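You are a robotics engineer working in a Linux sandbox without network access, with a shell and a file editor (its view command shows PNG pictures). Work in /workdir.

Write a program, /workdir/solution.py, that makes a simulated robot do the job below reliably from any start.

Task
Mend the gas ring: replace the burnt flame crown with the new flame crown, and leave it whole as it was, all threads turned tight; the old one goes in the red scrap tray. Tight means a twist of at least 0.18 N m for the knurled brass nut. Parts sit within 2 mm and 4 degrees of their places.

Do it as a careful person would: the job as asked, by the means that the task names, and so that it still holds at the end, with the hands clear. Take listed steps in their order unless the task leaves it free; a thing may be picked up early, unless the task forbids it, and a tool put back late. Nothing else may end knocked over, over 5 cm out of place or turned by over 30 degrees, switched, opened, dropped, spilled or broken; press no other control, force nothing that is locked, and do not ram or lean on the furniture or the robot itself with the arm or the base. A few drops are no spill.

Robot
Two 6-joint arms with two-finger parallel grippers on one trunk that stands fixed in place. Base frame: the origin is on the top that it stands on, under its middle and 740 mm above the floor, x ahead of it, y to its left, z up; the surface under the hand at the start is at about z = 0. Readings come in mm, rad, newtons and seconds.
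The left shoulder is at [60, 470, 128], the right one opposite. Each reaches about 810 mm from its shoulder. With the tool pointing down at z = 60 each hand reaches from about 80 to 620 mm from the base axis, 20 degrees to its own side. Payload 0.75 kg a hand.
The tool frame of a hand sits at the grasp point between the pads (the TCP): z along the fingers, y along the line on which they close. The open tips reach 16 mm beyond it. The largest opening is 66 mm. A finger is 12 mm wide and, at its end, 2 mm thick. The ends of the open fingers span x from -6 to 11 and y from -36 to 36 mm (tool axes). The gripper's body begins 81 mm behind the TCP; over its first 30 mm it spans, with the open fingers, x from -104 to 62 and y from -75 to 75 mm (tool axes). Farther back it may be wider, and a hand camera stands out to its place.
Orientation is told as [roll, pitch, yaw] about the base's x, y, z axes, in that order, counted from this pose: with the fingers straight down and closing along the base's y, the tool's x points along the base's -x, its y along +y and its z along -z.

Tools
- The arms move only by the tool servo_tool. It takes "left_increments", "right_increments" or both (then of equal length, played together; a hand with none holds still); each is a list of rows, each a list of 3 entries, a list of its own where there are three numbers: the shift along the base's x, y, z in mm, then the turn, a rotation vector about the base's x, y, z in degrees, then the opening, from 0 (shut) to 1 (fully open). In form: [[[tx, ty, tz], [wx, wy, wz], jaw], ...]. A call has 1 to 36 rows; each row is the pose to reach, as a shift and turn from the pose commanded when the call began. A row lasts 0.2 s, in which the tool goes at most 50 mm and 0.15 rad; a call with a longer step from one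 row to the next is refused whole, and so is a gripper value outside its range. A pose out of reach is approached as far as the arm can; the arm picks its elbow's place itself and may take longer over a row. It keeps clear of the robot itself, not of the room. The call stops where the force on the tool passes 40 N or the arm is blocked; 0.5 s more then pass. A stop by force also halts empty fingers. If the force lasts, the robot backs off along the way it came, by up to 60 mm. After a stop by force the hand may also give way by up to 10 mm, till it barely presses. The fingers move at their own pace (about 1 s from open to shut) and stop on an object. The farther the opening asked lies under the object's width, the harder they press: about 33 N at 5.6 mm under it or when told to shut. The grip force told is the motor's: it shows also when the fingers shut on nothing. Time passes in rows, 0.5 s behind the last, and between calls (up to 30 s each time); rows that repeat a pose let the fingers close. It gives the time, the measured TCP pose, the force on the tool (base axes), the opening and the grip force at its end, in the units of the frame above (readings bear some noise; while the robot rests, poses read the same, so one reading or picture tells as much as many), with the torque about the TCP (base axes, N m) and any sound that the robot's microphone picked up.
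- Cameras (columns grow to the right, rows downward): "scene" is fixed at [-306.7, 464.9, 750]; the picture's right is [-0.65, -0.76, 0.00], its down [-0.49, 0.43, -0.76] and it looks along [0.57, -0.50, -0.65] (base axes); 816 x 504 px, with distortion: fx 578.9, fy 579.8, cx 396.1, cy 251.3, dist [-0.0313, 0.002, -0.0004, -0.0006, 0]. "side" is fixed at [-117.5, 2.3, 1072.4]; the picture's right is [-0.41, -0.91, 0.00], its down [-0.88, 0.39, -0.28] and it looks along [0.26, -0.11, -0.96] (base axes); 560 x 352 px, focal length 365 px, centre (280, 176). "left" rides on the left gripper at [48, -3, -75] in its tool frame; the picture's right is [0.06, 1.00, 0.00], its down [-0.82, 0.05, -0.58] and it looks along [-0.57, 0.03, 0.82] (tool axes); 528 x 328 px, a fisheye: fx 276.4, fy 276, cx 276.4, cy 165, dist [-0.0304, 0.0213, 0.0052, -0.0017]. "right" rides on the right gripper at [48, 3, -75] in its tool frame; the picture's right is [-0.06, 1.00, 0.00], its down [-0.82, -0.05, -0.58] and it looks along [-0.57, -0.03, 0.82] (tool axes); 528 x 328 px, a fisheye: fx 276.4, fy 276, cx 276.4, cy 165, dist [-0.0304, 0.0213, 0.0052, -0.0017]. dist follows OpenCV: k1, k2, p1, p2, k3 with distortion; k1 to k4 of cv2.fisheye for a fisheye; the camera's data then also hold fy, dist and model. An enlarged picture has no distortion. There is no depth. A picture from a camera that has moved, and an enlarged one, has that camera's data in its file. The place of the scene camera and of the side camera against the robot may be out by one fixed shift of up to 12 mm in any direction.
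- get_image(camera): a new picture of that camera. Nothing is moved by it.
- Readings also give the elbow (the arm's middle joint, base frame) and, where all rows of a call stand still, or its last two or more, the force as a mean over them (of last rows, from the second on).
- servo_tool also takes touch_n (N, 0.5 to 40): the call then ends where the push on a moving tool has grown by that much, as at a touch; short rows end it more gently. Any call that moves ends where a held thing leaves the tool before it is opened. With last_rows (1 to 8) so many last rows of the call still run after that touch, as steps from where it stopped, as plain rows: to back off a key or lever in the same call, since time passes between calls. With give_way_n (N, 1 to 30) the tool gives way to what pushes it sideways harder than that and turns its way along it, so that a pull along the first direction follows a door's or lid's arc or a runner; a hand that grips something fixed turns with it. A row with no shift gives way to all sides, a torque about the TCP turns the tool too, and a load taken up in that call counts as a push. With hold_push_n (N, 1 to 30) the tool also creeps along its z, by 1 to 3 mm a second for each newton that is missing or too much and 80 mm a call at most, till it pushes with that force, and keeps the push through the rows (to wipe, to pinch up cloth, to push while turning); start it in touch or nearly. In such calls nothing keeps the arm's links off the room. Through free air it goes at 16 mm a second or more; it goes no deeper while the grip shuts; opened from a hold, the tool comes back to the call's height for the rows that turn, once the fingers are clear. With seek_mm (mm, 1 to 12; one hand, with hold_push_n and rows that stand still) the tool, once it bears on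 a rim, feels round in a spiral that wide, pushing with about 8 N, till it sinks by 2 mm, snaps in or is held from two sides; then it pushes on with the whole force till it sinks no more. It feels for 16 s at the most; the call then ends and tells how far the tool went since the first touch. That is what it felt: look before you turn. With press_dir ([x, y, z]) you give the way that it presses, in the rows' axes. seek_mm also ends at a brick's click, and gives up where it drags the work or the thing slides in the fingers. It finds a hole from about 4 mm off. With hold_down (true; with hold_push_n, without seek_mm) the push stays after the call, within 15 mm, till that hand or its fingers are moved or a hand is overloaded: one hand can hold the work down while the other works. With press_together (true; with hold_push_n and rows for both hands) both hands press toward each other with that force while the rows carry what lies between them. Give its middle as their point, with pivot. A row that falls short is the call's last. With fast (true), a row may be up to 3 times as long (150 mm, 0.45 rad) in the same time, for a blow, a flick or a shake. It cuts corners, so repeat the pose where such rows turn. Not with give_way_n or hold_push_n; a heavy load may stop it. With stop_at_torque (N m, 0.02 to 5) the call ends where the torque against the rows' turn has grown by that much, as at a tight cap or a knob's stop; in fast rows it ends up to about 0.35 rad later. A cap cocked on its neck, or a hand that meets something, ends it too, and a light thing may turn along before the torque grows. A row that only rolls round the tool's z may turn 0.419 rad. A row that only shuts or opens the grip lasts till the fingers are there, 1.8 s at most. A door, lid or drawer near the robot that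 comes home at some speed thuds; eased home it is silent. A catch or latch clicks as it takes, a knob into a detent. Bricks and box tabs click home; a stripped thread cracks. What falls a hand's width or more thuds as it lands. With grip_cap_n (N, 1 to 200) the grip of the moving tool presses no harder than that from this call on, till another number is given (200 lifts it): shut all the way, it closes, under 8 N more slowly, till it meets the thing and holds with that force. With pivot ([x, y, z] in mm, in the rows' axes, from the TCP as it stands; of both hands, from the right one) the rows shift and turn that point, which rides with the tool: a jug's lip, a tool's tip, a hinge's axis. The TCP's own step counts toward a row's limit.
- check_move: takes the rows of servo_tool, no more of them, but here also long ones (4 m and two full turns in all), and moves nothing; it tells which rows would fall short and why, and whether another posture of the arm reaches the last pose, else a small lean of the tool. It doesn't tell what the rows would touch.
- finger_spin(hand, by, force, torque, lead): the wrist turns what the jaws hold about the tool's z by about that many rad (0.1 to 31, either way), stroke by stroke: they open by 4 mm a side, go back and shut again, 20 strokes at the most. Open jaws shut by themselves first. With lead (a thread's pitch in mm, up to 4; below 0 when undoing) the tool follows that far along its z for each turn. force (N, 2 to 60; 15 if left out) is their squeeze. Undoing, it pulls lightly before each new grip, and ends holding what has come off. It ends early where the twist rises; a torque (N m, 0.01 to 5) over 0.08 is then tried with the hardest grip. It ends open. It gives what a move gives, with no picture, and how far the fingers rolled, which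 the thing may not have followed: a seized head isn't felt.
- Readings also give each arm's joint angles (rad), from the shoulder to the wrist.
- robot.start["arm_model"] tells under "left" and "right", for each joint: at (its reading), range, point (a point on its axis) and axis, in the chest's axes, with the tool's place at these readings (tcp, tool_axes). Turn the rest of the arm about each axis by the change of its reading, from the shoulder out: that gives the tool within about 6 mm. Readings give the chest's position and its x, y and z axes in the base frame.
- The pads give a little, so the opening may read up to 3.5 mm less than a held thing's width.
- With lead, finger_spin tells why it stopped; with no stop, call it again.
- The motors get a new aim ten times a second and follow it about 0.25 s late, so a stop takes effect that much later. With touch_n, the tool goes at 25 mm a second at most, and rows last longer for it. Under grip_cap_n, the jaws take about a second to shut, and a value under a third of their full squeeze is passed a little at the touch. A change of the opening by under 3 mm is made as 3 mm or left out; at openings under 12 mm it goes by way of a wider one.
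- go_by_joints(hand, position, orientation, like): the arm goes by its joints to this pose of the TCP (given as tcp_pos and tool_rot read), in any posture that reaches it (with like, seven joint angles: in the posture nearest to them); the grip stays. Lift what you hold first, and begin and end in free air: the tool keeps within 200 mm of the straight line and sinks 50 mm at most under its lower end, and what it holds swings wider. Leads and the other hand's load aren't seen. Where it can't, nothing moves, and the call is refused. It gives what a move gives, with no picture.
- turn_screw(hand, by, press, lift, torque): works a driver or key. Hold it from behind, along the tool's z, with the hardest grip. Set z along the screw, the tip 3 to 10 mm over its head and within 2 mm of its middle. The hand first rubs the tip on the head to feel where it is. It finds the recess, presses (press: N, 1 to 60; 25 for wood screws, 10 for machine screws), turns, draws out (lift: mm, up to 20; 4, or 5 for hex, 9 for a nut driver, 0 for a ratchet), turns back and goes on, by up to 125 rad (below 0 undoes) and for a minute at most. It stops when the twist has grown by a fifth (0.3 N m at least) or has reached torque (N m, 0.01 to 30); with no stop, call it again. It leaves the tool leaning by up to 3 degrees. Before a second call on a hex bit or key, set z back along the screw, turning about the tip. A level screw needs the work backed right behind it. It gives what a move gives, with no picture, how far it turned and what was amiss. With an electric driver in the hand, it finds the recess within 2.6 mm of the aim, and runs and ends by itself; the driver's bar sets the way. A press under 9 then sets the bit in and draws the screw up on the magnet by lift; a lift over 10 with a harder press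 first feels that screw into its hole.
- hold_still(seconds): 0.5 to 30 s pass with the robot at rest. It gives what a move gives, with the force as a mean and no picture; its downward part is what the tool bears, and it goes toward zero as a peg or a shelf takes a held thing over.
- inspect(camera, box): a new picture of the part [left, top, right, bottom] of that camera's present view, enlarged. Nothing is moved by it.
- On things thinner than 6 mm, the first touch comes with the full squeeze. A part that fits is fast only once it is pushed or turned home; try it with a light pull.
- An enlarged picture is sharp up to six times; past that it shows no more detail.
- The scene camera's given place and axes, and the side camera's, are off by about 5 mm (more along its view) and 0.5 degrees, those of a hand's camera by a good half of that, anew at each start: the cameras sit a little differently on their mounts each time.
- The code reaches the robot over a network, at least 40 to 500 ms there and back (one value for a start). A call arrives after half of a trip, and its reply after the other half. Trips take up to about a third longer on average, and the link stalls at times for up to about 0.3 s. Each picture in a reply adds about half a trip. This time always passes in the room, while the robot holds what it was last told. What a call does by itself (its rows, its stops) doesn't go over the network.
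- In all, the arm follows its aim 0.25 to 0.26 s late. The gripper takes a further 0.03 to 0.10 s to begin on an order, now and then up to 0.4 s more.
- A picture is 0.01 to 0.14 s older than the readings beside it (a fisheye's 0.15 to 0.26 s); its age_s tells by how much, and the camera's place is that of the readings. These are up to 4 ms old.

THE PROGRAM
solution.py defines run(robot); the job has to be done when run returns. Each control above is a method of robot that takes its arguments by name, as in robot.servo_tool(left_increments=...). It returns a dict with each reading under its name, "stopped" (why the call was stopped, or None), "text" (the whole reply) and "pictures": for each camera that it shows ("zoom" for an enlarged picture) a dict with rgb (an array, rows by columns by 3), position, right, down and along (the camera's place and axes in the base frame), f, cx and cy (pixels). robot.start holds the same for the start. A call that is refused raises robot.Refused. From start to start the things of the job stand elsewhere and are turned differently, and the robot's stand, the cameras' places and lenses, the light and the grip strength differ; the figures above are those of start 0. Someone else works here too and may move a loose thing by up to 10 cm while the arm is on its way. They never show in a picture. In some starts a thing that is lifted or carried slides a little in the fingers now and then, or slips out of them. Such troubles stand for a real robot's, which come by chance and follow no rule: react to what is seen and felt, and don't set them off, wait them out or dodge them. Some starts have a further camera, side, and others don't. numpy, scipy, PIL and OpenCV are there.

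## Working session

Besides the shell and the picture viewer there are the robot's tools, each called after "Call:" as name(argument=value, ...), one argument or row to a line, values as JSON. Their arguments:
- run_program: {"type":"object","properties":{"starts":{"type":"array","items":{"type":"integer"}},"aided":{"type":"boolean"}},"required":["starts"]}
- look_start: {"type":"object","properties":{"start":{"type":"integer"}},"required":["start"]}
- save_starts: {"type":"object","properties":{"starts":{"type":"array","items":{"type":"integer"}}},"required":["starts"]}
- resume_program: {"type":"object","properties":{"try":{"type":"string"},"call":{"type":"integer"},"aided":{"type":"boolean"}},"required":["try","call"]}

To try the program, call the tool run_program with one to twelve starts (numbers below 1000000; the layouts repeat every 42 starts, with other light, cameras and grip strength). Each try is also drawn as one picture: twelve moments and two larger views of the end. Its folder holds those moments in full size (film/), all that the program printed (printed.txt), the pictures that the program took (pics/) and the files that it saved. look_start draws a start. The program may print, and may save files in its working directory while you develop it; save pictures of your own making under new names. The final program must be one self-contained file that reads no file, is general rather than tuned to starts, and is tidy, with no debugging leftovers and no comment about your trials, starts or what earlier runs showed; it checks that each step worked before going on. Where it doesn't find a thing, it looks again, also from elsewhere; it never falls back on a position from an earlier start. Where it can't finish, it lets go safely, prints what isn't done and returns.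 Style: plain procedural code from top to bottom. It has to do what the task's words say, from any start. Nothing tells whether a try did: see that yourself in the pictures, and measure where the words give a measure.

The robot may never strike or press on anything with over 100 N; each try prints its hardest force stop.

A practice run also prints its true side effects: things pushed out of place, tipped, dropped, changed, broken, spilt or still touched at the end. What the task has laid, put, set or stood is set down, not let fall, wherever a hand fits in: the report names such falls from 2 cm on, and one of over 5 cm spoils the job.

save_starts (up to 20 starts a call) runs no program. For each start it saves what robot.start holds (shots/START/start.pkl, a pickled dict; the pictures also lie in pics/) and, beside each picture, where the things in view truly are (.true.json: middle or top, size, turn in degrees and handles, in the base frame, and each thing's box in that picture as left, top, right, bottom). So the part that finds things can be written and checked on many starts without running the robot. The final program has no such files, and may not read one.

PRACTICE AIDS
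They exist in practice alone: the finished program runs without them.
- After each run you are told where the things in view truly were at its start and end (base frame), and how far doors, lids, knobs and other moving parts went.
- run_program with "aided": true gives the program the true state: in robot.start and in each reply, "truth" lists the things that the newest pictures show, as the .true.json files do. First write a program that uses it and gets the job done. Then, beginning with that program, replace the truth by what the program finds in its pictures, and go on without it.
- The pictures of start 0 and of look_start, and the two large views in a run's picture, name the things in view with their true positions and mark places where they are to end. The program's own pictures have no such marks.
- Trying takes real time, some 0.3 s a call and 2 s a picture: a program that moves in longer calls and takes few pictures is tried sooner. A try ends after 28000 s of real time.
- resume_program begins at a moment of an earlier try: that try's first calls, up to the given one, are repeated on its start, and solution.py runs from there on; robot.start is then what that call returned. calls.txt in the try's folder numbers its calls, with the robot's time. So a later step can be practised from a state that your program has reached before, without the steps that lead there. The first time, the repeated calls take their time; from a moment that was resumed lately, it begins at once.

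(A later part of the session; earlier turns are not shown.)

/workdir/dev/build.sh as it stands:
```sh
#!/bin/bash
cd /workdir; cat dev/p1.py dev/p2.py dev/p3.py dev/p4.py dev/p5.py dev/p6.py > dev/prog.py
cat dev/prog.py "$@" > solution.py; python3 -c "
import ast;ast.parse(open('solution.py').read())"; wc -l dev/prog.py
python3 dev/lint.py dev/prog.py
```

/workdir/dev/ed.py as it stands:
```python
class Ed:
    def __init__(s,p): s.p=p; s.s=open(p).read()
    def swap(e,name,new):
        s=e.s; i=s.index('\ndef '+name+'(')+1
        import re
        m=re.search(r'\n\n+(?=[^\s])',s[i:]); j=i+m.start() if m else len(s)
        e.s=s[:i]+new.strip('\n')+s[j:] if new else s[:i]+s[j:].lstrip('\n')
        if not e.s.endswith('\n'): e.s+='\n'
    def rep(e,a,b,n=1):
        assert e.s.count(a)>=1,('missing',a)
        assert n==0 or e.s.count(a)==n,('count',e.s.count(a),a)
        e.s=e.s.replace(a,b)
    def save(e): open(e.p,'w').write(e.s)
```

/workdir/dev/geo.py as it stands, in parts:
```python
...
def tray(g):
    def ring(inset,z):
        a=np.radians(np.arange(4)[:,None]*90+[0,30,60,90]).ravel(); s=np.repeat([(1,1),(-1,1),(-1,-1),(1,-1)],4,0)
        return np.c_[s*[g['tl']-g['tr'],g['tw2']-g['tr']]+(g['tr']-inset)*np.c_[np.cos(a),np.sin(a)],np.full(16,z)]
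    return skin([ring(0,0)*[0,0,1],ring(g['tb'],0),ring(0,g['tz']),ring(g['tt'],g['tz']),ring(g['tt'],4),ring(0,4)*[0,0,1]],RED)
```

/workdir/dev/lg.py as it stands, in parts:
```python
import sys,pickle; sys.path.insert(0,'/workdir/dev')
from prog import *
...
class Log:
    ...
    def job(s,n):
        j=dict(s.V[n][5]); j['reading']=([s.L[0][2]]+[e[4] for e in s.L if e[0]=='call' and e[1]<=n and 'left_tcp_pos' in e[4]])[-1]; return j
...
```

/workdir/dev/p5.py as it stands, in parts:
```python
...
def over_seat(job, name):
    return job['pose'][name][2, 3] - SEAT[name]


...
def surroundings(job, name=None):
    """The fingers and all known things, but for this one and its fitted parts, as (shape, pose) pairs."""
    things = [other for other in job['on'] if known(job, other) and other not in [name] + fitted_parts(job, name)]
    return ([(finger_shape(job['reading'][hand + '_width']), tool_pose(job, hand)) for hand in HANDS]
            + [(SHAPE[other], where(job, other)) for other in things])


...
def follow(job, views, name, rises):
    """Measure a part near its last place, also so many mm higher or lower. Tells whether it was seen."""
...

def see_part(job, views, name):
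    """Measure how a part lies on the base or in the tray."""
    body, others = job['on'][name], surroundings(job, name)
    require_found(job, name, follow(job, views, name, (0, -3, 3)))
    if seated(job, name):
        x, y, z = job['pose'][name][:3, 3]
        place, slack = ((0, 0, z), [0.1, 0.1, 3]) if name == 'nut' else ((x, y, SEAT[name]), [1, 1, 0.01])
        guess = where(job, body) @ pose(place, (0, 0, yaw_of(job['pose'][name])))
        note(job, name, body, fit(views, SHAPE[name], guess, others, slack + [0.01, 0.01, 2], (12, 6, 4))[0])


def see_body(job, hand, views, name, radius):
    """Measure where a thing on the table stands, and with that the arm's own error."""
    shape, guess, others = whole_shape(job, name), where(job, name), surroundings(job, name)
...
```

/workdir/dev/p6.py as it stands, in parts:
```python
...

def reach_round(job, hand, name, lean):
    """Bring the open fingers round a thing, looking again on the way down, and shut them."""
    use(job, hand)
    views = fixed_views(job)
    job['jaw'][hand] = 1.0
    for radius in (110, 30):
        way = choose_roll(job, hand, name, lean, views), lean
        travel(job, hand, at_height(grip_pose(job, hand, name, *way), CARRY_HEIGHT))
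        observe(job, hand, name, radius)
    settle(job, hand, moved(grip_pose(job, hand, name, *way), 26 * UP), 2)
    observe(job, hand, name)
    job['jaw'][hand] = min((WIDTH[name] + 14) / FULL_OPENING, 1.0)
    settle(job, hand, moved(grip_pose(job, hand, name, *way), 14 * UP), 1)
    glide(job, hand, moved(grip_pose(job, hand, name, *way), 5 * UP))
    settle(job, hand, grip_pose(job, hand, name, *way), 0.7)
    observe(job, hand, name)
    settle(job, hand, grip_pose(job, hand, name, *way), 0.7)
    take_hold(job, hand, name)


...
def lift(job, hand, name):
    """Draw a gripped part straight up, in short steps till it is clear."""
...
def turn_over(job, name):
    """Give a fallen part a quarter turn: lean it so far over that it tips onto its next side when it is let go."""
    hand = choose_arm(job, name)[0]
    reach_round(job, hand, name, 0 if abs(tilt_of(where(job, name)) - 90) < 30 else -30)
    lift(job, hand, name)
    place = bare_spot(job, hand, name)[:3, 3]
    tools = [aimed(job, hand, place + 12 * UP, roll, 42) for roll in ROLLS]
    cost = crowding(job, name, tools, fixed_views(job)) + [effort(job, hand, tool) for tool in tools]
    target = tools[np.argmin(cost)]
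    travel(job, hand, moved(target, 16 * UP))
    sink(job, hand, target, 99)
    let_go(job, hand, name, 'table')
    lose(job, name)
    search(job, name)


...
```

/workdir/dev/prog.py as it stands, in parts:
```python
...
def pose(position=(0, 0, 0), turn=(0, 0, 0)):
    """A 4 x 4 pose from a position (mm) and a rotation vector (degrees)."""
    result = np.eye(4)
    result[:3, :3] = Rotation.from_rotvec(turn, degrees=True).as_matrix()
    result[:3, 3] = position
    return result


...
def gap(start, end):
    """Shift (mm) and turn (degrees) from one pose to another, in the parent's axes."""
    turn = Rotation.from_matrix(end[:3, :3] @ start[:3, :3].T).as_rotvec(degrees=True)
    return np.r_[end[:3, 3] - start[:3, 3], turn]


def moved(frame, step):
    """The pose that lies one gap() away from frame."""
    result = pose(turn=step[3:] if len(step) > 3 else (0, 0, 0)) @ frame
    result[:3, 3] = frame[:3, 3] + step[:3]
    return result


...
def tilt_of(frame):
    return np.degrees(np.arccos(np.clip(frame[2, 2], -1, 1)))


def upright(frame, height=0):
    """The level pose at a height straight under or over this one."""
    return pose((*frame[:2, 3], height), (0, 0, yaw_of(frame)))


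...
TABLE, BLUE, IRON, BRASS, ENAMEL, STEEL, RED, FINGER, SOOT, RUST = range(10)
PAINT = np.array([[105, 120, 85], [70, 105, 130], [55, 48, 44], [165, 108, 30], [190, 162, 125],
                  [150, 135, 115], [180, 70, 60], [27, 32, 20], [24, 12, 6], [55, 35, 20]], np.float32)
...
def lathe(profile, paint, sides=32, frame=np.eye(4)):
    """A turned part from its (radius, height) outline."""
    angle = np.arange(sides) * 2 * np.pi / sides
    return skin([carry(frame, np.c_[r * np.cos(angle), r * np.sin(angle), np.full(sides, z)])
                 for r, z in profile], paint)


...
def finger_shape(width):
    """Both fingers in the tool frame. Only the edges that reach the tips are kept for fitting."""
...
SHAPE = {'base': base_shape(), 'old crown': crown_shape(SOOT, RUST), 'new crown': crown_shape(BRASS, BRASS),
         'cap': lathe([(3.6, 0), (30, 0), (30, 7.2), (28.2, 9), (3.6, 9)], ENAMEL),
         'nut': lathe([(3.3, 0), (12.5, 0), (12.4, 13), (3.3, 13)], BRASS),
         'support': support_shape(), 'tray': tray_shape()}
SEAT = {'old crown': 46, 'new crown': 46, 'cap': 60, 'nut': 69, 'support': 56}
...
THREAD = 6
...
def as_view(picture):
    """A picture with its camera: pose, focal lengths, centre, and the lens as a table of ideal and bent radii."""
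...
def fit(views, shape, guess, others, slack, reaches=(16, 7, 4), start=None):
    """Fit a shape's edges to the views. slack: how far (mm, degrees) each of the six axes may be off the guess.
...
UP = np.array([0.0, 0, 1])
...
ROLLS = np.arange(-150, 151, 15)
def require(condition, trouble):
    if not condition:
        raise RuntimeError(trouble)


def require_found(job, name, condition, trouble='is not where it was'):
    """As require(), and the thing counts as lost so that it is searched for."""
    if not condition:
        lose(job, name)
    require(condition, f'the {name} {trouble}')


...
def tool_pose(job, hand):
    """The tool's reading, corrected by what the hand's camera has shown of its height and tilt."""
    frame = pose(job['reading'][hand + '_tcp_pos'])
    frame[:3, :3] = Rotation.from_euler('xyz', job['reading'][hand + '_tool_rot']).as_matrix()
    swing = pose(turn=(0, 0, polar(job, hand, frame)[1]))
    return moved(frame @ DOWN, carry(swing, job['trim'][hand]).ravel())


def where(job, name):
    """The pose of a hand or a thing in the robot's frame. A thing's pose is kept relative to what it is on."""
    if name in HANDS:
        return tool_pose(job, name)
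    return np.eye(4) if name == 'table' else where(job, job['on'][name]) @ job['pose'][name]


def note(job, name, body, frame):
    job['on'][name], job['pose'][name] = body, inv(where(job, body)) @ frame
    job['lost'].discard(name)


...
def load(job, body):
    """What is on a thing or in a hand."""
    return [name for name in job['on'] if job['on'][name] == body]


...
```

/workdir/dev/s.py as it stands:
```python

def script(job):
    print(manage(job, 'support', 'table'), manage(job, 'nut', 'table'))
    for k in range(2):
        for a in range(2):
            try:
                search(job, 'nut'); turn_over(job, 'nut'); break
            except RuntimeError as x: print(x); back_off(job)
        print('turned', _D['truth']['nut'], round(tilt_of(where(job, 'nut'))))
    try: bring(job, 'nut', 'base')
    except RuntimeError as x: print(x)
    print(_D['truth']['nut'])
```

View /tmp/m.png

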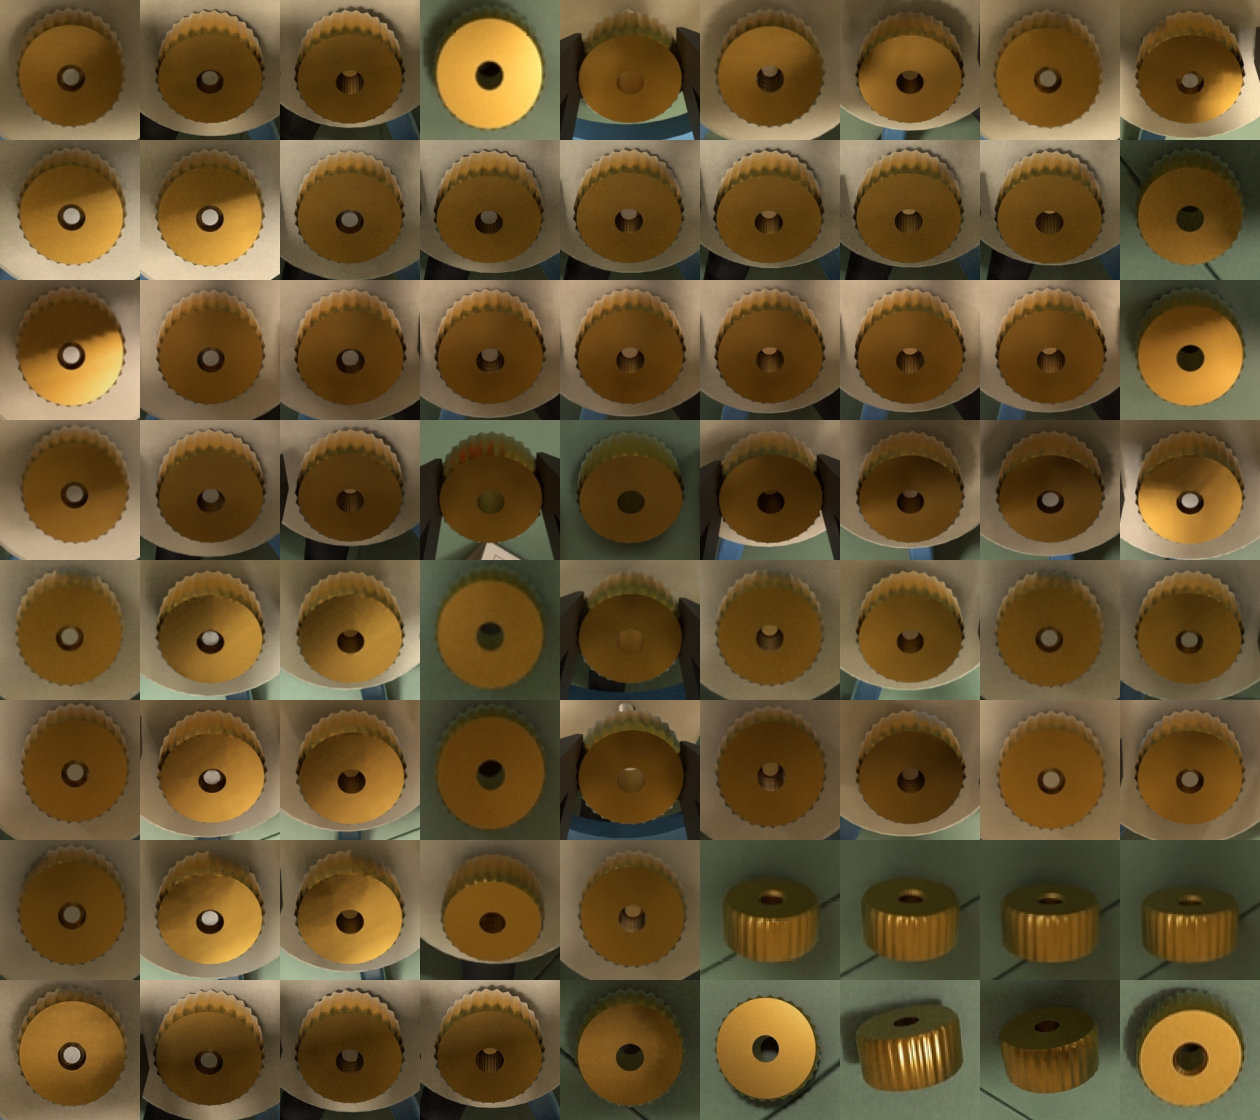

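```bash
cd /workdir; export OPENBLAS_NUM_THREADS=1; cat > dev/nutset.py <<'EOF'
# collect nut observations (views, guess, others, base frame, true z)
import sys,glob,os; sys.path.insert(0,'/workdir/dev')
from lg import *
S=[]
for run in sorted(glob.glob('runs/02[2-9]_*')):
    if not os.path.exists(run+'/log.pkl'): continue
    g=Log(run); seen=set(); k=0
    for f in g.F:
        if f[2] not in('nut','+nut') or len(f[3])!=2 or f[3][1] in seen: continue
        seen.add(f[3][1]); st=f[7]; on=st['on']['nut']; tr=g.V[f[3][1]][6].get('nut')
        if tr is None or 'nut' in st.get('lost',()): continue
        if on=='base':
            k+=1
            if tr[3]>2 or tr[1][0]>75.5 or (k%2 and 'start8' not in run) or k>26: continue
        elif tr[3]>12 or f[5][1]<0.4: continue
        S.append(dict(run=run[5:],n=f[3][1],on=on,pics=[(g.V[n][3],g.V[n][4]) for n in f[3]],guess=f[4],res=f[5],others=f[6],base=st['pose']['base'],z=tr[1][0],
                      frame=(lambda j:tool_pose(j,g.V[f[3][1]][2])@j['mount'][g.V[f[3][1]][2]])({**st,'reading':g.job(f[3][1])['reading']})))
pickle.dump(S,open('/tmp/nutset.pkl','wb'))
import collections; print(collections.Counter(s['on'] for s in S))
EOF
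python3 dev/nutset.py
cat > dev/nuteval.py <<'EOF'
import sys; sys.path.insert(0,'/workdir/dev')
from lg import *
S=pickle.load(open('/tmp/nutset.pkl','rb'))
def views(s):
    out=[]
    for p,fr in s['pics']:
        p=dict(p); p['rgb']=cv2.imdecode(p['rgb'],1); v=as_view(p); v['frame']=s['frame']; out.append(v)
    return out
prog.PAINT=np.r_[PAINT[:10],[[120,92,42],[95,75,30]]].astype(np.float32)
def model(profile,paints):
    sh=lathe(profile,BRASS); sh['paint']=np.repeat(paints,32); return sh
M={'A':model([(3.3,0),(12.5,0),(12.4,13),(3.3,13)],[BRASS]*4),
   'B':model([(3.3,0),(12.5,0),(12.4,13),(3.3,13)],[BRASS,BRASS,BRASS,RUST]),
   'C':model([(3.2,0),(12.6,0),(12.2,13),(3.2,13)],[BRASS,10,BRASS,RUST]),
   'D':model([(3.2,0),(12.6,0),(12.2,13),(3.2,13)],[BRASS,11,BRASS,RUST]),
   'E':model([(3.2,0),(12.5,0),(12.4,13),(3.2,13)],[BRASS,BRASS,BRASS,11]),
}
M={k:v for k,v in M.items() if k in sys.argv[1]}
R={k:{'base':[],'table':[],'held':[]} for k in M}
for s in S:
    V=views(s); others=[(finger_shape(w) if o=='fingers' else SHAPE[o],fr) for o,fr,w in s['others']]
    for k,sh in M.items():
        if s['on']=='base':
            T=s['base']@pose(s['z']*UP); row=[]
            for dz in (-2,2):
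                r=fit(V,sh,moved(T,dz*UP),others,[.1,.1,3,.01,.01,2],(12,6,4)); row.append(gap(T,r[0])[2])
            r2=fit(V,sh,T,others,[5,5,5,8,8,5],(16,10,6,4))
            R[k]['base'].append(row+[r[1],tilt_of(r2[0]),gap(T,r2[0])[2],np.hypot(*gap(T,r2[0])[:2])])
        elif s['on']=='table':
            r=fit(V,sh,s['res'][0],others,[10,10,10,3,3,5],(20,10,6,4)); R[k]['table'].append([r[1],r[0][2,3],tilt_of(r[0])])
        else:
            r=fit(V,sh,s['guess'],others,[2]*6); g=gap(s['guess'],r[0]); R[k]['held'].append([r[1],g[2],np.hypot(*g[:2]),np.hypot(*g[3:5])])
for k in M:
    for on,cols in (('base','z- z+ q tilt zf xy'),('table','q z tilt'),('held','q dz dxy dtilt')):
        a=np.percentile(R[k][on],[0,5,50,95,100],axis=0).T
        print(k,on,' | '.join(c+' '+' '.join(('%.2f' if c=='q' else '%.1f')%x for x in r) for c,r in zip(cols.split(),a)))
EOF
(python3 dev/nuteval.py ABE > /tmp/a.txt & python3 dev/nuteval.py CD > /tmp/b.txt; wait); cat /tmp/a.txt /tmp/b.txt
```

```text
Counter({'base': 180, 'table': 49, 'right': 21, 'left': 20})
A base z- -1.2 -0.9 0.4 1.6 2.2 | z+ -1.2 -0.9 0.4 1.7 2.5 | q 0.35 0.41 0.61 0.71 0.83 | tilt 0.2 0.4 1.2 9.7 11.1 | zf -0.5 -0.1 0.5 6.1 6.9 | xy 0.0 0.1 0.4 0.8 1.5
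A table q 0.55 0.60 0.75 0.93 0.98 | z -3.1 -2.2 0.0 4.7 11.7 | tilt 0.1 0.4 1.9 3.7 4.5
A held q 0.51 0.57 0.63 0.70 0.76 | dz -2.3 -1.6 0.0 1.6 2.6 | dxy 0.0 0.0 0.2 1.2 1.5 | dtilt 0.1 0.1 0.5 2.0 2.4
B base z- -1.2 -0.9 0.4 1.6 2.4 | z+ -1.2 -0.8 0.4 1.8 2.7 | q 0.32 0.42 0.61 0.72 0.79 | tilt 0.1 0.4 1.3 11.4 13.1 | zf -0.5 -0.2 0.5 6.4 7.1 | xy 0.0 0.1 0.4 0.8 1.3
B table q 0.48 0.56 0.71 0.94 0.98 | z -3.1 -2.0 0.0 6.6 11.3 | tilt 0.1 0.5 2.0 4.0 7.5
B held q 0.46 0.48 0.57 0.72 0.77 | dz -2.3 -1.3 0.0 1.6 2.6 | dxy 0.0 0.0 0.4 1.2 1.6 | dtilt 0.0 0.1 0.5 1.9 2.4
E base z- -1.2 -0.8 0.4 1.6 2.3 | z+ -1.2 -0.8 0.4 1.8 2.8 | q 0.34 0.40 0.58 0.70 0.76 | tilt 0.1 0.4 1.4 11.9 14.5 | zf -0.4 -0.1 0.6 6.2 6.9 | xy 0.1 0.1 0.4 0.8 1.3
E table q 0.50 0.59 0.75 0.95 1.00 | z -3.1 -2.1 0.0 4.8 10.4 | tilt 0.1 0.5 2.0 3.5 3.9
E held q 0.46 0.49 0.61 0.72 0.78 | dz -2.2 -1.4 0.0 1.7 2.7 | dxy 0.0 0.1 0.3 1.2 1.6 | dtilt 0.1 0.1 0.5 1.7 2.1
C base z- -0.9 -0.6 0.8 2.1 2.7 | z+ -0.9 -0.6 0.8 2.3 3.4 | q 0.35 0.38 0.50 0.62 0.81 | tilt 0.3 1.3 2.7 16.0 20.0 | zf 0.1 0.6 1.4 8.4 9.7 | xy 0.0 0.1 0.5 1.1 4.1
C table q 0.46 0.53 0.72 0.95 1.00 | z -0.9 -0.6 2.4 10.2 13.2 | tilt 0.1 0.5 2.8 12.5 13.1
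C held q 0.56 0.61 0.70 0.81 0.82 | dz -1.7 -0.5 0.7 2.2 3.2 | dxy 0.0 0.1 0.3 1.2 1.5 | dtilt 0.3 0.7 1.2 2.4 2.8
D base z- -0.9 -0.6 0.8 2.1 2.9 | z+ -0.9 -0.6 0.8 2.3 3.4 | q 0.33 0.37 0.49 0.62 0.81 | tilt 0.4 1.2 2.7 16.2 20.1 | zf -0.1 0.5 1.4 8.4 9.7 | xy 0.0 0.1 0.5 1.0 4.2
D table q 0.45 0.53 0.73 0.95 1.00 | z -0.9 -0.6 2.1 10.1 13.2 | tilt 0.1 0.6 2.8 7.9 13.1
D held q 0.58 0.61 0.69 0.79 0.82 | dz -1.4 -0.7 0.7 2.2 3.2 | dxy 0.0 0.1 0.3 1.2 1.5 | dtilt 0.3 0.7 1.2 2.4 2.8
```

```bash
cd /workdir; export OPENBLAS_NUM_THREADS=1; python3 - <<'EOF'
import sys; sys.path.insert(0,'dev')
from ed import *
e=Ed('dev/nuteval.py')
e.rep("}\nM={k","""   'F':model([(3.2,0),(12.9,0),(12.45,13),(3.2,13)],[BRASS,10,BRASS,RUST]),
   'G':model([(3.2,0),(12.9,0),(12.45,13),(3.2,13)],[BRASS,TABLE,BRASS,RUST]),
   'H':model([(3.2,0),(12.9,0),(12.45,13),(3.2,13)],[BRASS,BRASS,BRASS,BRASS]),
   'I':model([(3.2,0),(12.9,0),(12.45,13),(3.2,13)],[BRASS,11,BRASS,RUST]),
}
M['I']['edges']=M['I']['edges'][M['I']['edges'][:,:2,2].min(1)>12]
M={k""")
e.save()
EOF
(python3 dev/nuteval.py FG > /tmp/a.txt & python3 dev/nuteval.py HI > /tmp/b.txt; wait); cat /tmp/a.txt /tmp/b.txt
```

```text
F base z- -1.2 -0.9 0.3 1.4 2.1 | z+ -1.2 -0.9 0.3 1.6 2.4 | q 0.33 0.42 0.56 0.71 0.79 | tilt 0.2 1.0 2.7 16.8 19.9 | zf -1.3 -1.0 -0.1 5.9 6.8 | xy 0.0 0.1 0.6 1.2 2.3
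F table q 0.40 0.53 0.69 0.96 1.00 | z -4.6 -2.9 -0.6 5.9 10.0 | tilt 0.3 0.6 2.8 11.6 13.2
F held q 0.53 0.59 0.69 0.79 0.83 | dz -2.9 -2.1 -0.8 0.7 1.8 | dxy 0.2 0.3 0.8 1.4 1.9 | dtilt 0.2 0.5 1.1 2.1 2.4
G base z- -1.2 -0.9 0.3 1.4 1.8 | z+ -1.2 -0.9 0.3 1.5 1.9 | q 0.21 0.29 0.43 0.60 0.73 | tilt 0.2 0.4 1.8 15.2 18.7 | zf -0.4 0.1 1.6 5.9 7.4 | xy 0.0 0.1 0.6 2.4 3.2
G table q 0.47 0.50 0.73 0.96 1.00 | z -4.6 -2.3 -0.2 5.9 10.0 | tilt 0.5 0.7 2.3 7.4 9.8
G held q 0.42 0.46 0.62 0.82 0.84 | dz -2.5 -1.8 -0.1 0.8 1.9 | dxy 0.1 0.1 0.3 1.2 1.7 | dtilt 0.0 0.1 0.8 1.7 2.1
H base z- -1.3 -0.9 0.3 1.5 1.8 | z+ -1.2 -0.9 0.3 1.5 2.0 | q 0.34 0.43 0.56 0.65 0.85 | tilt 0.1 0.5 1.9 12.0 14.7 | zf -1.5 -0.9 -0.1 5.3 6.2 | xy 0.0 0.1 0.6 1.2 2.8
H table q 0.54 0.60 0.75 0.96 1.00 | z -4.6 -2.9 -0.9 4.0 6.9 | tilt 0.3 0.7 2.3 4.3 4.8
H held q 0.46 0.51 0.61 0.68 0.75 | dz -2.9 -2.1 -0.7 0.7 1.9 | dxy 0.2 0.2 0.7 1.5 1.8 | dtilt 0.2 0.4 0.9 2.1 2.2
I base z- -1.2 -0.9 0.3 1.5 1.9 | z+ -1.2 -0.9 0.3 1.5 2.0 | q 0.29 0.42 0.66 0.86 0.91 | tilt 0.1 0.3 1.0 13.6 16.1 | zf -0.3 0.0 0.9 6.5 8.9 | xy 0.0 0.1 0.7 1.8 5.0
I table q 0.49 0.52 0.78 1.00 1.00 | z -2.7 -1.9 0.5 8.2 10.4 | tilt 0.1 0.5 1.9 5.9 6.9
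I held q 0.53 0.58 0.78 0.93 0.96 | dz -2.4 -1.1 -0.0 1.2 2.3 | dxy 0.0 0.1 0.3 1.0 1.4 | dtilt 0.1 0.2 0.6 1.5 3.0
```

```bash
cd /workdir; export OPENBLAS_NUM_THREADS=1; python3 - <<'EOF'
import sys; sys.path.insert(0,'dev')
from ed import *
e=Ed('dev/nuteval.py')
e.rep("R={k:","""import inspect
if len(sys.argv)>2: exec(inspect.getsource(prog.edge_candidates).replace('= 0.35','= 0.35 * (reach < %s)'%sys.argv[2]),prog.__dict__)
R={k:""")
e.save()
EOF
(python3 dev/nuteval.py AH 0 > /tmp/a.txt & python3 dev/nuteval.py AH 5 > /tmp/b.txt; wait); cat /tmp/a.txt /tmp/b.txt
```

```text
A base z- -1.2 -0.8 0.4 1.7 2.5 | z+ -1.2 -0.8 0.5 2.0 2.9 | q 0.32 0.43 0.60 0.72 0.85 | tilt 0.2 0.6 2.5 14.6 16.9 | zf -1.0 -0.2 0.6 6.2 7.0 | xy 0.1 0.1 0.4 0.9 1.8
A table q 0.54 0.61 0.76 0.93 0.98 | z -3.1 -2.2 0.0 4.7 7.8 | tilt 0.1 0.3 2.3 3.7 4.4
A held q 0.54 0.58 0.64 0.70 0.78 | dz -2.3 -1.9 -0.1 1.6 2.7 | dxy 0.0 0.0 0.4 1.2 1.6 | dtilt 0.0 0.2 0.6 1.5 1.8
H base z- -1.3 -0.9 0.3 1.5 1.8 | z+ -1.2 -0.9 0.3 1.7 2.5 | q 0.33 0.44 0.56 0.65 0.84 | tilt 0.3 1.3 3.4 16.4 18.5 | zf -2.6 -1.2 -0.1 5.5 6.5 | xy 0.0 0.1 0.6 1.3 1.6
H table q 0.56 0.60 0.74 0.96 1.00 | z -4.5 -2.9 -0.8 4.1 10.6 | tilt 0.3 0.8 2.4 4.7 4.9
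H held q 0.52 0.55 0.63 0.71 0.74 | dz -3.3 -2.9 -1.0 0.5 1.7 | dxy 0.1 0.3 0.8 1.6 1.9 | dtilt 0.2 0.3 0.8 1.7 2.3
A base z- -1.2 -0.9 0.4 1.6 2.3 | z+ -1.2 -0.8 0.4 1.7 2.4 | q 0.34 0.43 0.60 0.70 0.80 | tilt 0.1 0.4 1.4 15.1 17.1 | zf -0.4 -0.1 0.5 6.3 7.3 | xy 0.0 0.1 0.4 0.9 1.4
A table q 0.53 0.61 0.76 0.94 0.98 | z -3.1 -2.2 0.0 4.7 7.8 | tilt 0.1 0.4 2.0 3.5 3.9
A held q 0.53 0.54 0.64 0.70 0.78 | dz -2.3 -1.4 0.0 1.6 2.7 | dxy 0.0 0.0 0.3 1.2 1.6 | dtilt 0.0 0.1 0.5 1.8 2.4
H base z- -1.3 -0.9 0.3 1.5 1.8 | z+ -1.2 -0.9 0.3 1.5 2.0 | q 0.35 0.43 0.57 0.66 0.84 | tilt 0.2 0.6 2.0 16.9 19.7 | zf -1.3 -1.0 -0.1 5.7 6.8 | xy 0.0 0.1 0.5 1.2 1.7
H table q 0.56 0.61 0.73 0.96 1.00 | z -4.6 -2.9 -0.9 4.0 10.6 | tilt 0.2 0.4 2.5 4.4 4.8
H held q 0.48 0.52 0.60 0.69 0.72 | dz -2.9 -2.1 -0.7 0.7 1.9 | dxy 0.2 0.2 0.6 1.5 1.8 | dtilt 0.1 0.2 0.8 2.0 2.4
```

```bash
cd /workdir; export OPENBLAS_NUM_THREADS=1; cat >> dev/nuteval.py <<'EOF'
for k in M:
    print(sorted((int(s['frame'][2,3]),round(float(r[1]),1)) for s,r in zip([s for s in S if s['on']=='table'],R[k]['table'])))
    print(sorted((int(s['frame'][2,3]),s['run'],round(float(r[4]),1)) for s,r in zip([s for s in S if s['on']=='base'],R[k]['base']) if r[4]>3))
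EOF
python3 dev/nuteval.py A | tail -2
```

```text
[(88, 0.5), (92, 0.4), (92, 0.8), (94, -0.5), (94, 0.4), (100, -1.0), (114, -1.1), (117, 0.1), (119, -1.7), (119, 0.6), (121, -0.9), (121, 0.5), (122, -0.2), (123, 0.7), (123, 2.4), (124, -2.4), (124, -2.3), (124, 1.2), (126, -2.1), (127, -1.4), (127, -0.5), (127, 2.5), (128, 0.0), (128, 1.2), (129, 1.1), (130, -0.2), (131, 2.3), (132, -0.4), (133, 1.5), (134, 0.1), (204, 2.3), (205, -0.3), (210, 0.1), (211, -0.1), (211, 0.2), (211, 1.4), (212, -3.1), (212, -0.5), (213, 2.5), (214, -1.1), (214, -1.0), (215, -1.7), (219, 7.7), (220, 11.7), (221, 6.2), (222, -0.4), (223, -0.4), (224, -1.1), (224, -1.0)]
[(197, '029_start8', 3.7), (209, '023_start20', 4.9), (210, '022_start8', 3.6), (210, '027_start8', 6.4), (210, '029_start8', 6.1), (211, '029_start8', 6.0), (212, '023_start14', 4.4), (212, '028_start8', 3.3), (212, '028_start8', 3.7), (212, '029_start8', 3.5), (212, '029_start8', 5.4), (212, '029_start8', 6.1), (212, '029_start8', 6.3), (213, '022_start14', 4.6), (213, '029_start8', 4.0), (213, '029_start8', 6.2), (213, '029_start8', 6.2), (213, '029_start8', 6.9), (214, '022_start8', 6.2), (214, '027_start8', 6.6), (214, '029_start8', 6.7), (216, '029_start8', 4.2), (229, '029_start8', 3.3)]
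```

```bash
cd /workdir; export OPENBLAS_NUM_THREADS=1; python3 - <<'EOF'
import sys; sys.path.insert(0,'dev')
from ed import *
e=Ed('dev/p5.py')
e.swap('seated','''
def centred(job, name):
    return job['on'].get(name) == 'base' and np.hypot(*job['pose'][name][:2, 3]) < 2


def seated(job, name):
    """Whether a part lies in its place on the base; for the nut, anywhere along its thread."""
    return (centred(job, name) and tilt_of(job['pose'][name]) < 4
            and -2 < over_seat(job, name) < 2 + THREAD * (name == 'nut'))
''')
e.swap('see_part','''
def see_part(job, views, name):
    """Measure how a part lies on the base or in the tray. In its seat it can only shift, and the nut only rise."""
    body, others, rise = job['on'][name], surroundings(job, name), np.clip(over_seat(job, name), 0, THREAD)
    require_found(job, name, follow(job, views, name, (0, -3, 3)))
    if name == 'nut' and centred(job, name):
        place, slack = pose((SEAT[name] + rise) * UP), [0.1, 0.1, 3, 0.01, 0.01, 2]
    elif seated(job, name):
        place, slack = upright(job['pose'][name], SEAT[name]), [1, 1, 0.01, 0.01, 0.01, 2]
    else:
        return
    note(job, name, body, fit(views, SHAPE[name], where(job, body) @ place, others, slack, (12, 6, 4))[0])
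''')
e.save()
e=Ed('dev/p6.py')
e.rep("roll, 42) for roll in ROLLS]","roll, 42) for roll in ROLLS if 60 <= abs(roll) <= 120]")
e.rep("""        reach_round(job, hand, name, lean)
    lift(job, hand, name)""","""        reach_round(job, hand, name, lean)
        require(name != 'nut' or not seated(job, name), 'the nut is still on its thread')
    lift(job, hand, name)""")
e.save()
EOF
sed -i "s/print('turned', _D\['truth'\]\['nut'\]/observe(job, job['busy']); print('turned', _D['truth']['nut']/" dev/s.py; dev/build.sh dev/debug.py dev/s.py
```

```text
1167 dev/prog.py
unused: ['run'] long lines: []
```

Call:
run_program(
  starts=[8,0],
  aided=true,
)

```text
start 8: the program ran to its end; ended at 339 s after 277 calls; force stops 0; side effects: none; picture: runs/030_start8/film.png
truly, at the start (base frame, mm): cast iron gas ring middle [218.0, -65.0, 41.0], turned -44.0 degrees; new flame crown middle [324.0, 211.0, 7.0], turned 53.0 degrees; enamel burner cap middle [189.0, -37.0, 65.0], turned -44.0 degrees; pan support middle [189.0, -37.0, 75.0], turned -44.0 degrees; knurled brass nut middle [189.0, -37.0, 76.0], turned -44.0 degrees; burnt flame crown middle [189.0, -37.0, 53.0], turned -44.0 degrees; scrap top [292.0, -403.0, 4.0], turned -85.0 degrees; leaflet middle [569.0, -122.0, 133.0], turned -99.0 degrees; red scrap tray middle [292.0, -403.0, 13.0], turned -85.0 degrees
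truly, at the end (base frame, mm): cast iron gas ring middle [218.0, -65.0, 41.0], turned -44.0 degrees; new flame crown middle [324.0, 211.0, 7.0], turned 53.0 degrees; enamel burner cap middle [188.0, -37.0, 65.0], turned -41.0 degrees; pan support middle [66.0, -217.0, 19.0], turned -44.0 degrees; knurled brass nut middle [204.0, -215.0, 7.0], turned -163.0 degrees; burnt flame crown middle [188.0, -37.0, 53.0], turned -41.0 degrees; scrap top [292.0, -403.0, 4.0], turned -85.0 degrees; red scrap tray middle [292.0, -403.0, 13.0], turned -85.0 degrees; short mould end middle [360.0, 582.0, 35.0], turned 0.0 degrees; leaflet middle [569.0, -122.0, 133.0], turned -99.0 degrees; draining block middle [360.0, 610.0, 10.0], turned -90.0 degrees; short mould end middle [360.0, 638.0, 35.0], turned 0.0 degrees
True True
the nut is not where it was
the nut is not where it was
turned ([204.0, -215.0], [0.0, 13.0], -163.0, 0) 0
the nut is not where it was
the nut is not where it was
turned ([204.0, -215.0], [0.0, 13.0], -163.0, 0) 0
the nut is not where it was
([204.0, -215.0], [0.0, 13.0], -163.0, 0)
calls 277 cpu 21

start 0: the program ran to its end; ended at 505 s after 419 calls; force stops 0; side effects: none; picture: runs/030_start0/film.png
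truly, at the start (base frame, mm): cast iron gas ring middle [268.0, -57.0, 41.0], turned -117.0 degrees; new flame crown middle [196.0, 329.0, 7.0], turned 173.0 degrees; enamel burner cap middle [287.0, -21.0, 65.0], turned -117.0 degrees; pan support middle [287.0, -21.0, 75.0], turned -117.0 degrees; knurled brass nut middle [287.0, -21.0, 76.0], turned -117.0 degrees; burnt flame crown middle [287.0, -21.0, 53.0], turned -117.0 degrees; scrap top [304.0, -487.0, 4.0], turned -72.0 degrees; leaflet middle [534.0, -191.0, 133.0], turned -88.0 degrees; red scrap tray middle [304.0, -487.0, 13.0], turned -72.0 degrees
truly, at the end (base frame, mm): cast iron gas ring middle [268.0, -58.0, 41.0], turned -117.0 degrees; new flame crown middle [196.0, 329.0, 7.0], turned 173.0 degrees; enamel burner cap middle [287.0, -22.0, 65.0], turned -114.0 degrees; pan support middle [87.0, -139.0, 19.0], turned -116.0 degrees; knurled brass nut middle [329.0, -224.0, 7.0], turned -56.0 degrees; burnt flame crown middle [287.0, -22.0, 53.0], turned -114.0 degrees; scrap top [304.0, -487.0, 4.0], turned -72.0 degrees; leaflet middle [534.0, -191.0, 133.0], turned -88.0 degrees; red scrap tray middle [304.0, -487.0, 13.0], turned -72.0 degrees; short mould end middle [360.0, 482.0, 35.0], turned 0.0 degrees; short mould end middle [360.0, 538.0, 35.0], turned 0.0 degrees; draining block middle [360.0, 510.0, 10.0], turned -90.0 degrees
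True True
turned ([319.0, -221.0], [-2.0, 28.0], 10.0, 90) 85
turned ([329.0, -224.0], [0.0, 13.0], -56.0, 180) 0
the hand met something
([329.0, -224.0], [0.0, 13.0], -56.0, 180)
calls 419 cpu 24
```

```bash
cd /workdir; export OPENBLAS_NUM_THREADS=1; sed -n '/turn_over/,$p' runs/030_start8/trace.txt | cut -c1-150 | awk '!/ fit /||++c<4{print} !/ fit /{c=0}' | (head -24; echo ...; tail -22); echo; sed -n '/bring  nut base/,$p' runs/030_start0/trace.txt | cut -c1-170 | tail -22
```

```text
 191  turn_over  nut
 191   reach_round  right nut -30
 193    choose_roll  right nut -30 [,]
 193    = choose_roll -90
 194    settle [ 202.4 -207.1  135. ] 5 calls 1 left [ 0.4   0.4   3.4   0.18 -0.27 -0.39] F [-0.3  0.2 -2.2]
 196    settle [ 208.8 -215.2  135. ] 5 calls 1 left [ 0.21 -0.22 -0.3   0.3  -0.08  0.8 ] F [0.8 0.5 1.2]
 196    observe  right nut 110
 198       fit +nut q 0.50 n 78 at [ 202.11 -220.3     0.4 ] yaw -74.0 moved [ 1.86 -9.71  0.4  -0.77  0.1  -0.08]
 198       fit +nut q 0.47 n 79 at [ 202.11 -220.4     0.38] yaw -78.9 moved [-1.    1.9  -0.02 -0.46 -0.    0.09]
 198       fit +nut q 0.48 n 79 at [ 202.08 -220.38    0.34] yaw -84.1 moved [-1.03  1.92 -0.05 -0.35  0.12 -0.08]
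 198       trim [-1.29 -0.76  3.09]
 198    choose_roll  right nut -30 [,]
 198    = choose_roll -75
 199    settle [ 212.2 -219.9  135. ] 5 calls 0 left [ 1.1   3.48  1.69 -0.22 -1.58  0.87] F [-2.3 -2.1 -0.6]
 199    observe  right nut 30
 201       fit +nut q 0.13 n 78 at [ 204.17 -216.8     5.58] yaw -64.0 moved [1.4  0.68 5.58 0.01 0.13 0.07]
 201       fit +nut q 0.08 n 78 at [ 207.42 -225.58   -0.39] yaw -74.1 moved [ 3.25 -6.   -0.39  0.11  0.06 -0.04]
 201       fit +nut q 0.09 n 79 at [ 204.94 -218.81    3.41] yaw -58.9 moved [ 0.76  0.77  3.41 -0.01  0.05  0.14]
 201  back_off 
 202   jaw 76.1 -> 66.1 0.0 shift [0. 0. 0. 0. 0. 0.]
 204   jaw 66 -> 66.1 0.0 shift [0. 0. 0. 0. 0. 0.]
 205   jaw 76.1 -> 66.1 0.1 shift [ 0.1  0.1  0.1  0.   0.  -0. ]
 207   jaw 66 -> 66.1 0.1 shift [ 0.1   0.1   0.1  -0.03 -0.11  0.01]
 207  spot_near  nut
...
 263  observe  right
 265  bring  nut base
 265   spot_near  nut
 267    settle [ 175.3 -266.6  165. ] 5 calls 1 left [-0.16  0.23  0.25  0.29 -0.08 -0.67] F [2.4 2.  1.2]
 267    observe  right
 269      fit +nut q 0.65 n 56 at [ 204.84 -214.02   -0.1 ] yaw -66.4 moved [-0.09  0.36 -0.1   0.43  0.59 -0.34]
 269      fit +nut q 0.65 n 55 at [ 204.88 -213.97   -0.18] yaw -66.3 moved [-1.05  0.41 -0.18  0.51  0.51 -0.27]
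 269      fit +nut q 0.07 n 11 at [ 300.64 -122.71   -0.6 ] yaw -66.1 moved [-0.29 -0.33 -0.6  -0.13 -0.39 -0.01]
 269    observe  right nut
 271       fit +nut q 0.68 n 55 at [ 205.02 -214.05    0.11] yaw -66.6 moved [ 1.18  2.28  0.11  0.05  0.21 -0.65]
 271       fit +nut q 0.70 n 54 at [ 204.91 -213.99    0.12] yaw -72.4 moved [-0.81 -0.65  0.    0.27  0.5  -0.74]
 271       fit +nut q 0.73 n 53 at [ 204.96 -213.93   -0.04] yaw -56.5 moved [-0.75 -0.59 -0.15  0.3   0.38  0.13]
 271       trim [ 0.09 -2.52  3.09]
 271   reach_round  right nut 0
 273    choose_roll  right nut 0 [,]
 273    = choose_roll 75
 275    settle [ 205.2 -213.5  135. ] 5 calls 1 left [-3.47 -2.43  0.61  0.3  -0.46 -0.56] F [1.7 1.8 0.2]
 275    observe  right nut 110
 277       fit +nut q 0.25 n 83 at [ 204.21 -214.11    9.58] yaw -56.3 moved [-2.43  0.83  9.58 -0.27  2.13  0.23]
 277       fit +nut q 0.07 n 11 at [ 290.83 -122.98   -0.57] yaw -61.5 moved [ 1.19 -0.04 -0.56  0.02  0.26  0.01]
 277       fit +nut q 0.03 n 9 at [ 290.99 -123.09    0.67] yaw -66.5 moved [ 1.35 -0.15  0.67  0.18  0.3  -0.02]
 277   TROUBLE the nut is not where it was

 409    settle [ 317.8 -242.8  135. ] 5 calls 1 left [-0.41  0.06 -4.58  1.38  1.63 -0.99] F [1.2 0.8 1.4]
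 409    observe  right nut 30
 411       fit +nut q 0.55 n 92 at [ 313.64 -248.57   -2.27] yaw 133.2 moved [-3.51 -3.84 -2.27  1.32 -1.83  0.8 ]
 411       fit +nut q 0.57 n 94 at [ 313.59 -248.39   -2.23] yaw 143.6 moved [-0.06  0.18  0.04  1.04  0.05  0.4 ]
 411       fit +nut q 0.57 n 91 at [ 313.78 -248.61   -1.61] yaw 128.8 moved [ 0.14 -0.04  0.66  0.66 -1.23  0.6 ]
 411       fit +nut q 0.53 n 94 at [ 313.66 -248.61   -1.89] yaw 123.4 moved [ 0.02 -0.04  0.38  0.57 -0.38  0.21]
 411       fit +nut q 0.55 n 95 at [ 313.6  -248.42   -1.89] yaw 134.4 moved [ 0.02 -0.03  0.34  0.18 -0.33  0.79]
 411       fit +nut q 0.54 n 94 at [ 313.62 -248.21   -2.  ] yaw 144.5 moved [ 0.03  0.19  0.23  1.23 -0.29  0.91]
 411       fit +nut q 0.52 n 96 at [ 313.68 -248.34   -2.02] yaw 152.4 moved [ 0.1   0.06  0.21  0.7  -0.32 -1.18]
 411       trim [-6.55 -3.69  9.29]
 413    settle [ 309.9 -252.4   43.5] 2 calls 2 left [ 0.37 -0.51 -0.05  0.6   0.5   0.47] F [0.5 0.9 1.6]
 413    observe  right nut
 415       fit +nut q 0.04 n 120 at [ 310.67 -251.82   -2.95] yaw 143.5 moved [ 1.46  2.48 -2.95 -2.19  1.49 -0.07]
 415       fit +nut q 0.63 n 107 at [ 322.16 -240.04   -8.8 ] yaw 151.9 moved [ 2.45  4.47 -8.8   2.51 -1.18 -1.62]
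 415       fit +nut q 0.62 n 105 at [ 322.28 -239.8    -9.18] yaw 144.3 moved [ 2.57  4.7  -9.18  2.23 -1.32  0.72]
 415       fit +nut q 0.65 n 104 at [ 322.35 -239.7    -9.21] yaw 138.2 moved [ 2.64  4.8  -9.21  2.99 -1.54 -0.42]
 415       fit +nut q 0.69 n 105 at [ 322.47 -239.38   -9.38] yaw 147.7 moved [-0.58 -0.38 -0.17  1.55 -0.63 -0.44]
 415       fit +nut q 0.69 n 109 at [ 322.48 -239.41   -9.36] yaw 137.0 moved [-0.57 -0.41 -0.15  1.48 -0.51 -1.18]
 415       fit +nut q 0.63 n 109 at [ 322.48 -239.39   -9.26] yaw 127.7 moved [-0.57 -0.39 -0.05  2.   -0.73 -0.49]
 415       trim [ 4.05 -5.61 13.81]
 417    settle [ 321.1 -241.6   31.5] 1 calls 2 left [ 0.42  0.75  0.84  0.05 -0.36  0.29] F [1.4 1.4 0.6]
 419   TROUBLE the hand met something
```

```bash
cd /workdir; export OPENBLAS_NUM_THREADS=1; python3 dev/lg.py 0.75 3 030_start8:198,201,277 030_start0:408,411,415; grep -E "trim|turn_over|spot_near|choose_roll [-0-9]" runs/030_start0/trace.txt | tail -32 | cut -c1-60 | paste - - 
```

```text
  98        trim [ 0.37 -2.11 -3.56]	 119       trim [ 0.01 -2.91 -3.2 ]
 141       trim [-0.15 -2.94 -3.05]	 151       trim [-0.19 -2.94 -2.95]
 160       trim [ 0.33 -2.86 -3.09]	 167       trim [ 0.09 -2.85 -3.  ]
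 173       trim [ 0.15 -2.79 -2.9 ]	 179       trim [-0.   -2.87 -2.99]
 191       trim [ 0.24 -2.88 -3.01]	 202       trim [-0.03 -3.02 -3.12]
 213       trim [ 0.35 -2.82 -3.07]	 222       trim [ 0.13 -2.98 -3.26]
 229       trim [ 0.09 -2.39 -3.33]	 266      trim [-0.86 -2.11 -1.22]
 266  turn_over  nut	 268    = choose_roll -60
 273       trim [-8.68 -2.1  -1.29]	 273    = choose_roll -75
 276       trim [-7.01 -2.09 -2.82]	 281       trim [-10.06  -1.59  -0.34]
 288       trim [-9.44 -1.78  1.28]	 321   spot_near  nut
 330  turn_over  nut	 332    = choose_roll 60
 335    = choose_roll 60	 390   spot_near  nut
 397       trim [ 2.33 -1.39 -0.43]	 401    = choose_roll 45
 405       trim [-8.22 -3.06  6.38]	 405    = choose_roll 30
 411       trim [-6.55 -3.69  9.29]	 415       trim [ 4.05 -5.61 13.81]Traceback (most recent call last):
  File "/workdir/dev/lg.py", line 40, in <module>
    ims+=[g.draw(int(n),float(sys.argv[1])) for n in ns.split(',')]
          ~~~~~~^^^^^^^^^^^^^^^^^^^^^^^^^^^
  File "/workdir/dev/lg.py", line 18, in draw
    v=s.view(n); im=cv2.resize(np.clip(255*(v['raw']/255.)**0.7,0,255).astype(np.uint8)[...,::-1],None,fx=scale,fy=scale,interpolation=cv2.INTER_CUBIC).copy()
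  File "/workdir/dev/lg.py", line 9, in view
    e=s.V[n]; p=dict(e[3]); p['rgb']=cv2.imdecode(p['rgb'],1); v=as_view(p); v['frame']=e[4].copy(); v['raw']=p['rgb']; return v
      ~~~^^^
KeyError: 408
```

View /tmp/m.png

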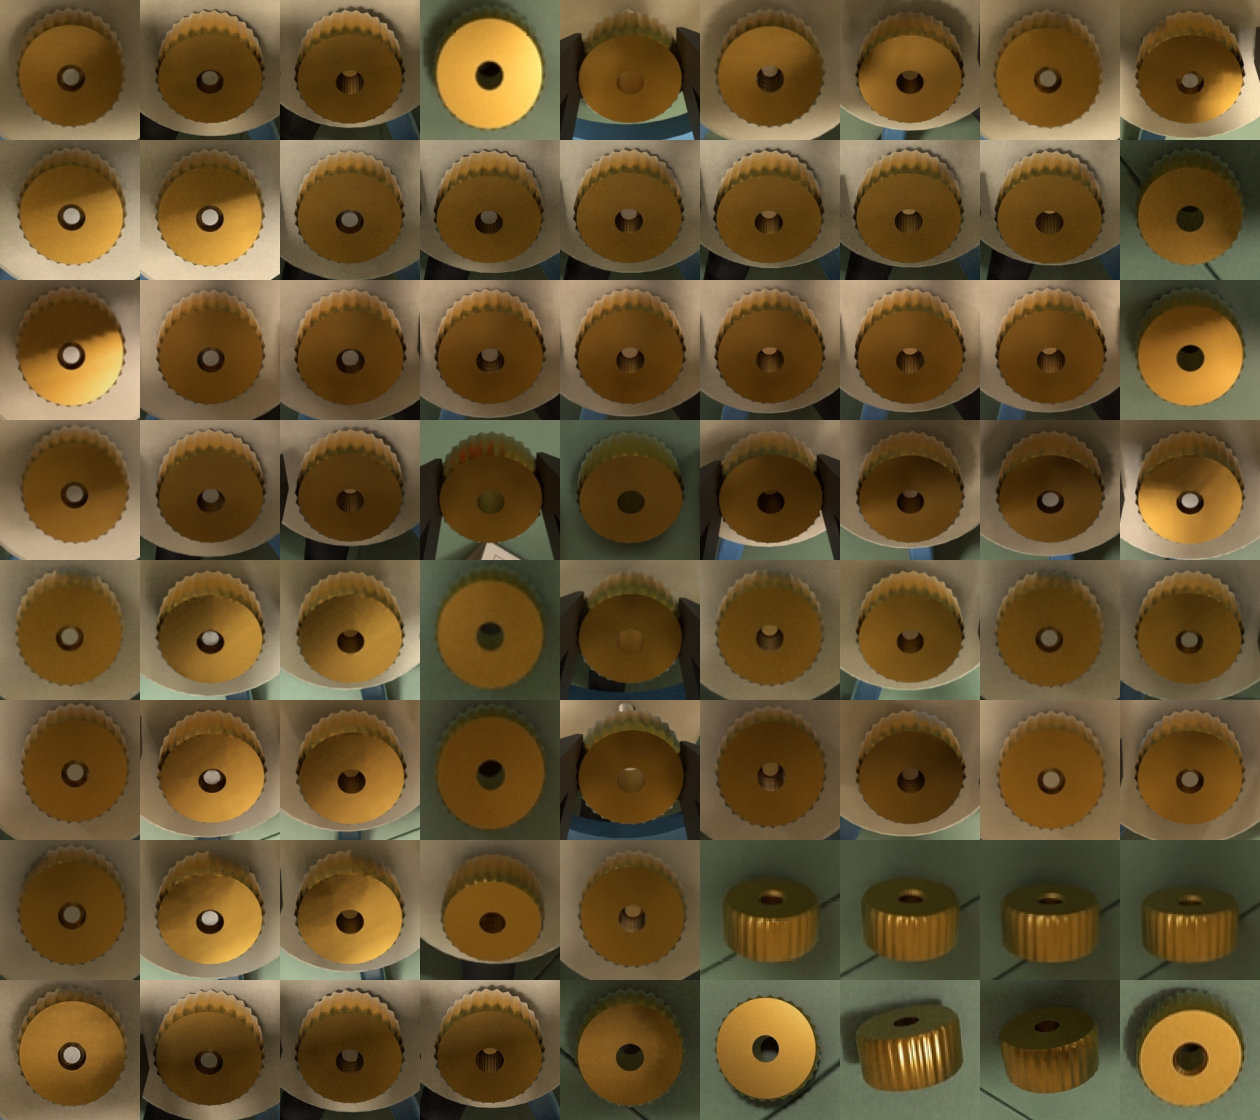

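```bash
cd /workdir; export OPENBLAS_NUM_THREADS=1; python3 dev/lg.py 0.75 3 030_start8:198,201,277 030_start0:405,411,415
```

```text
(no output)
```

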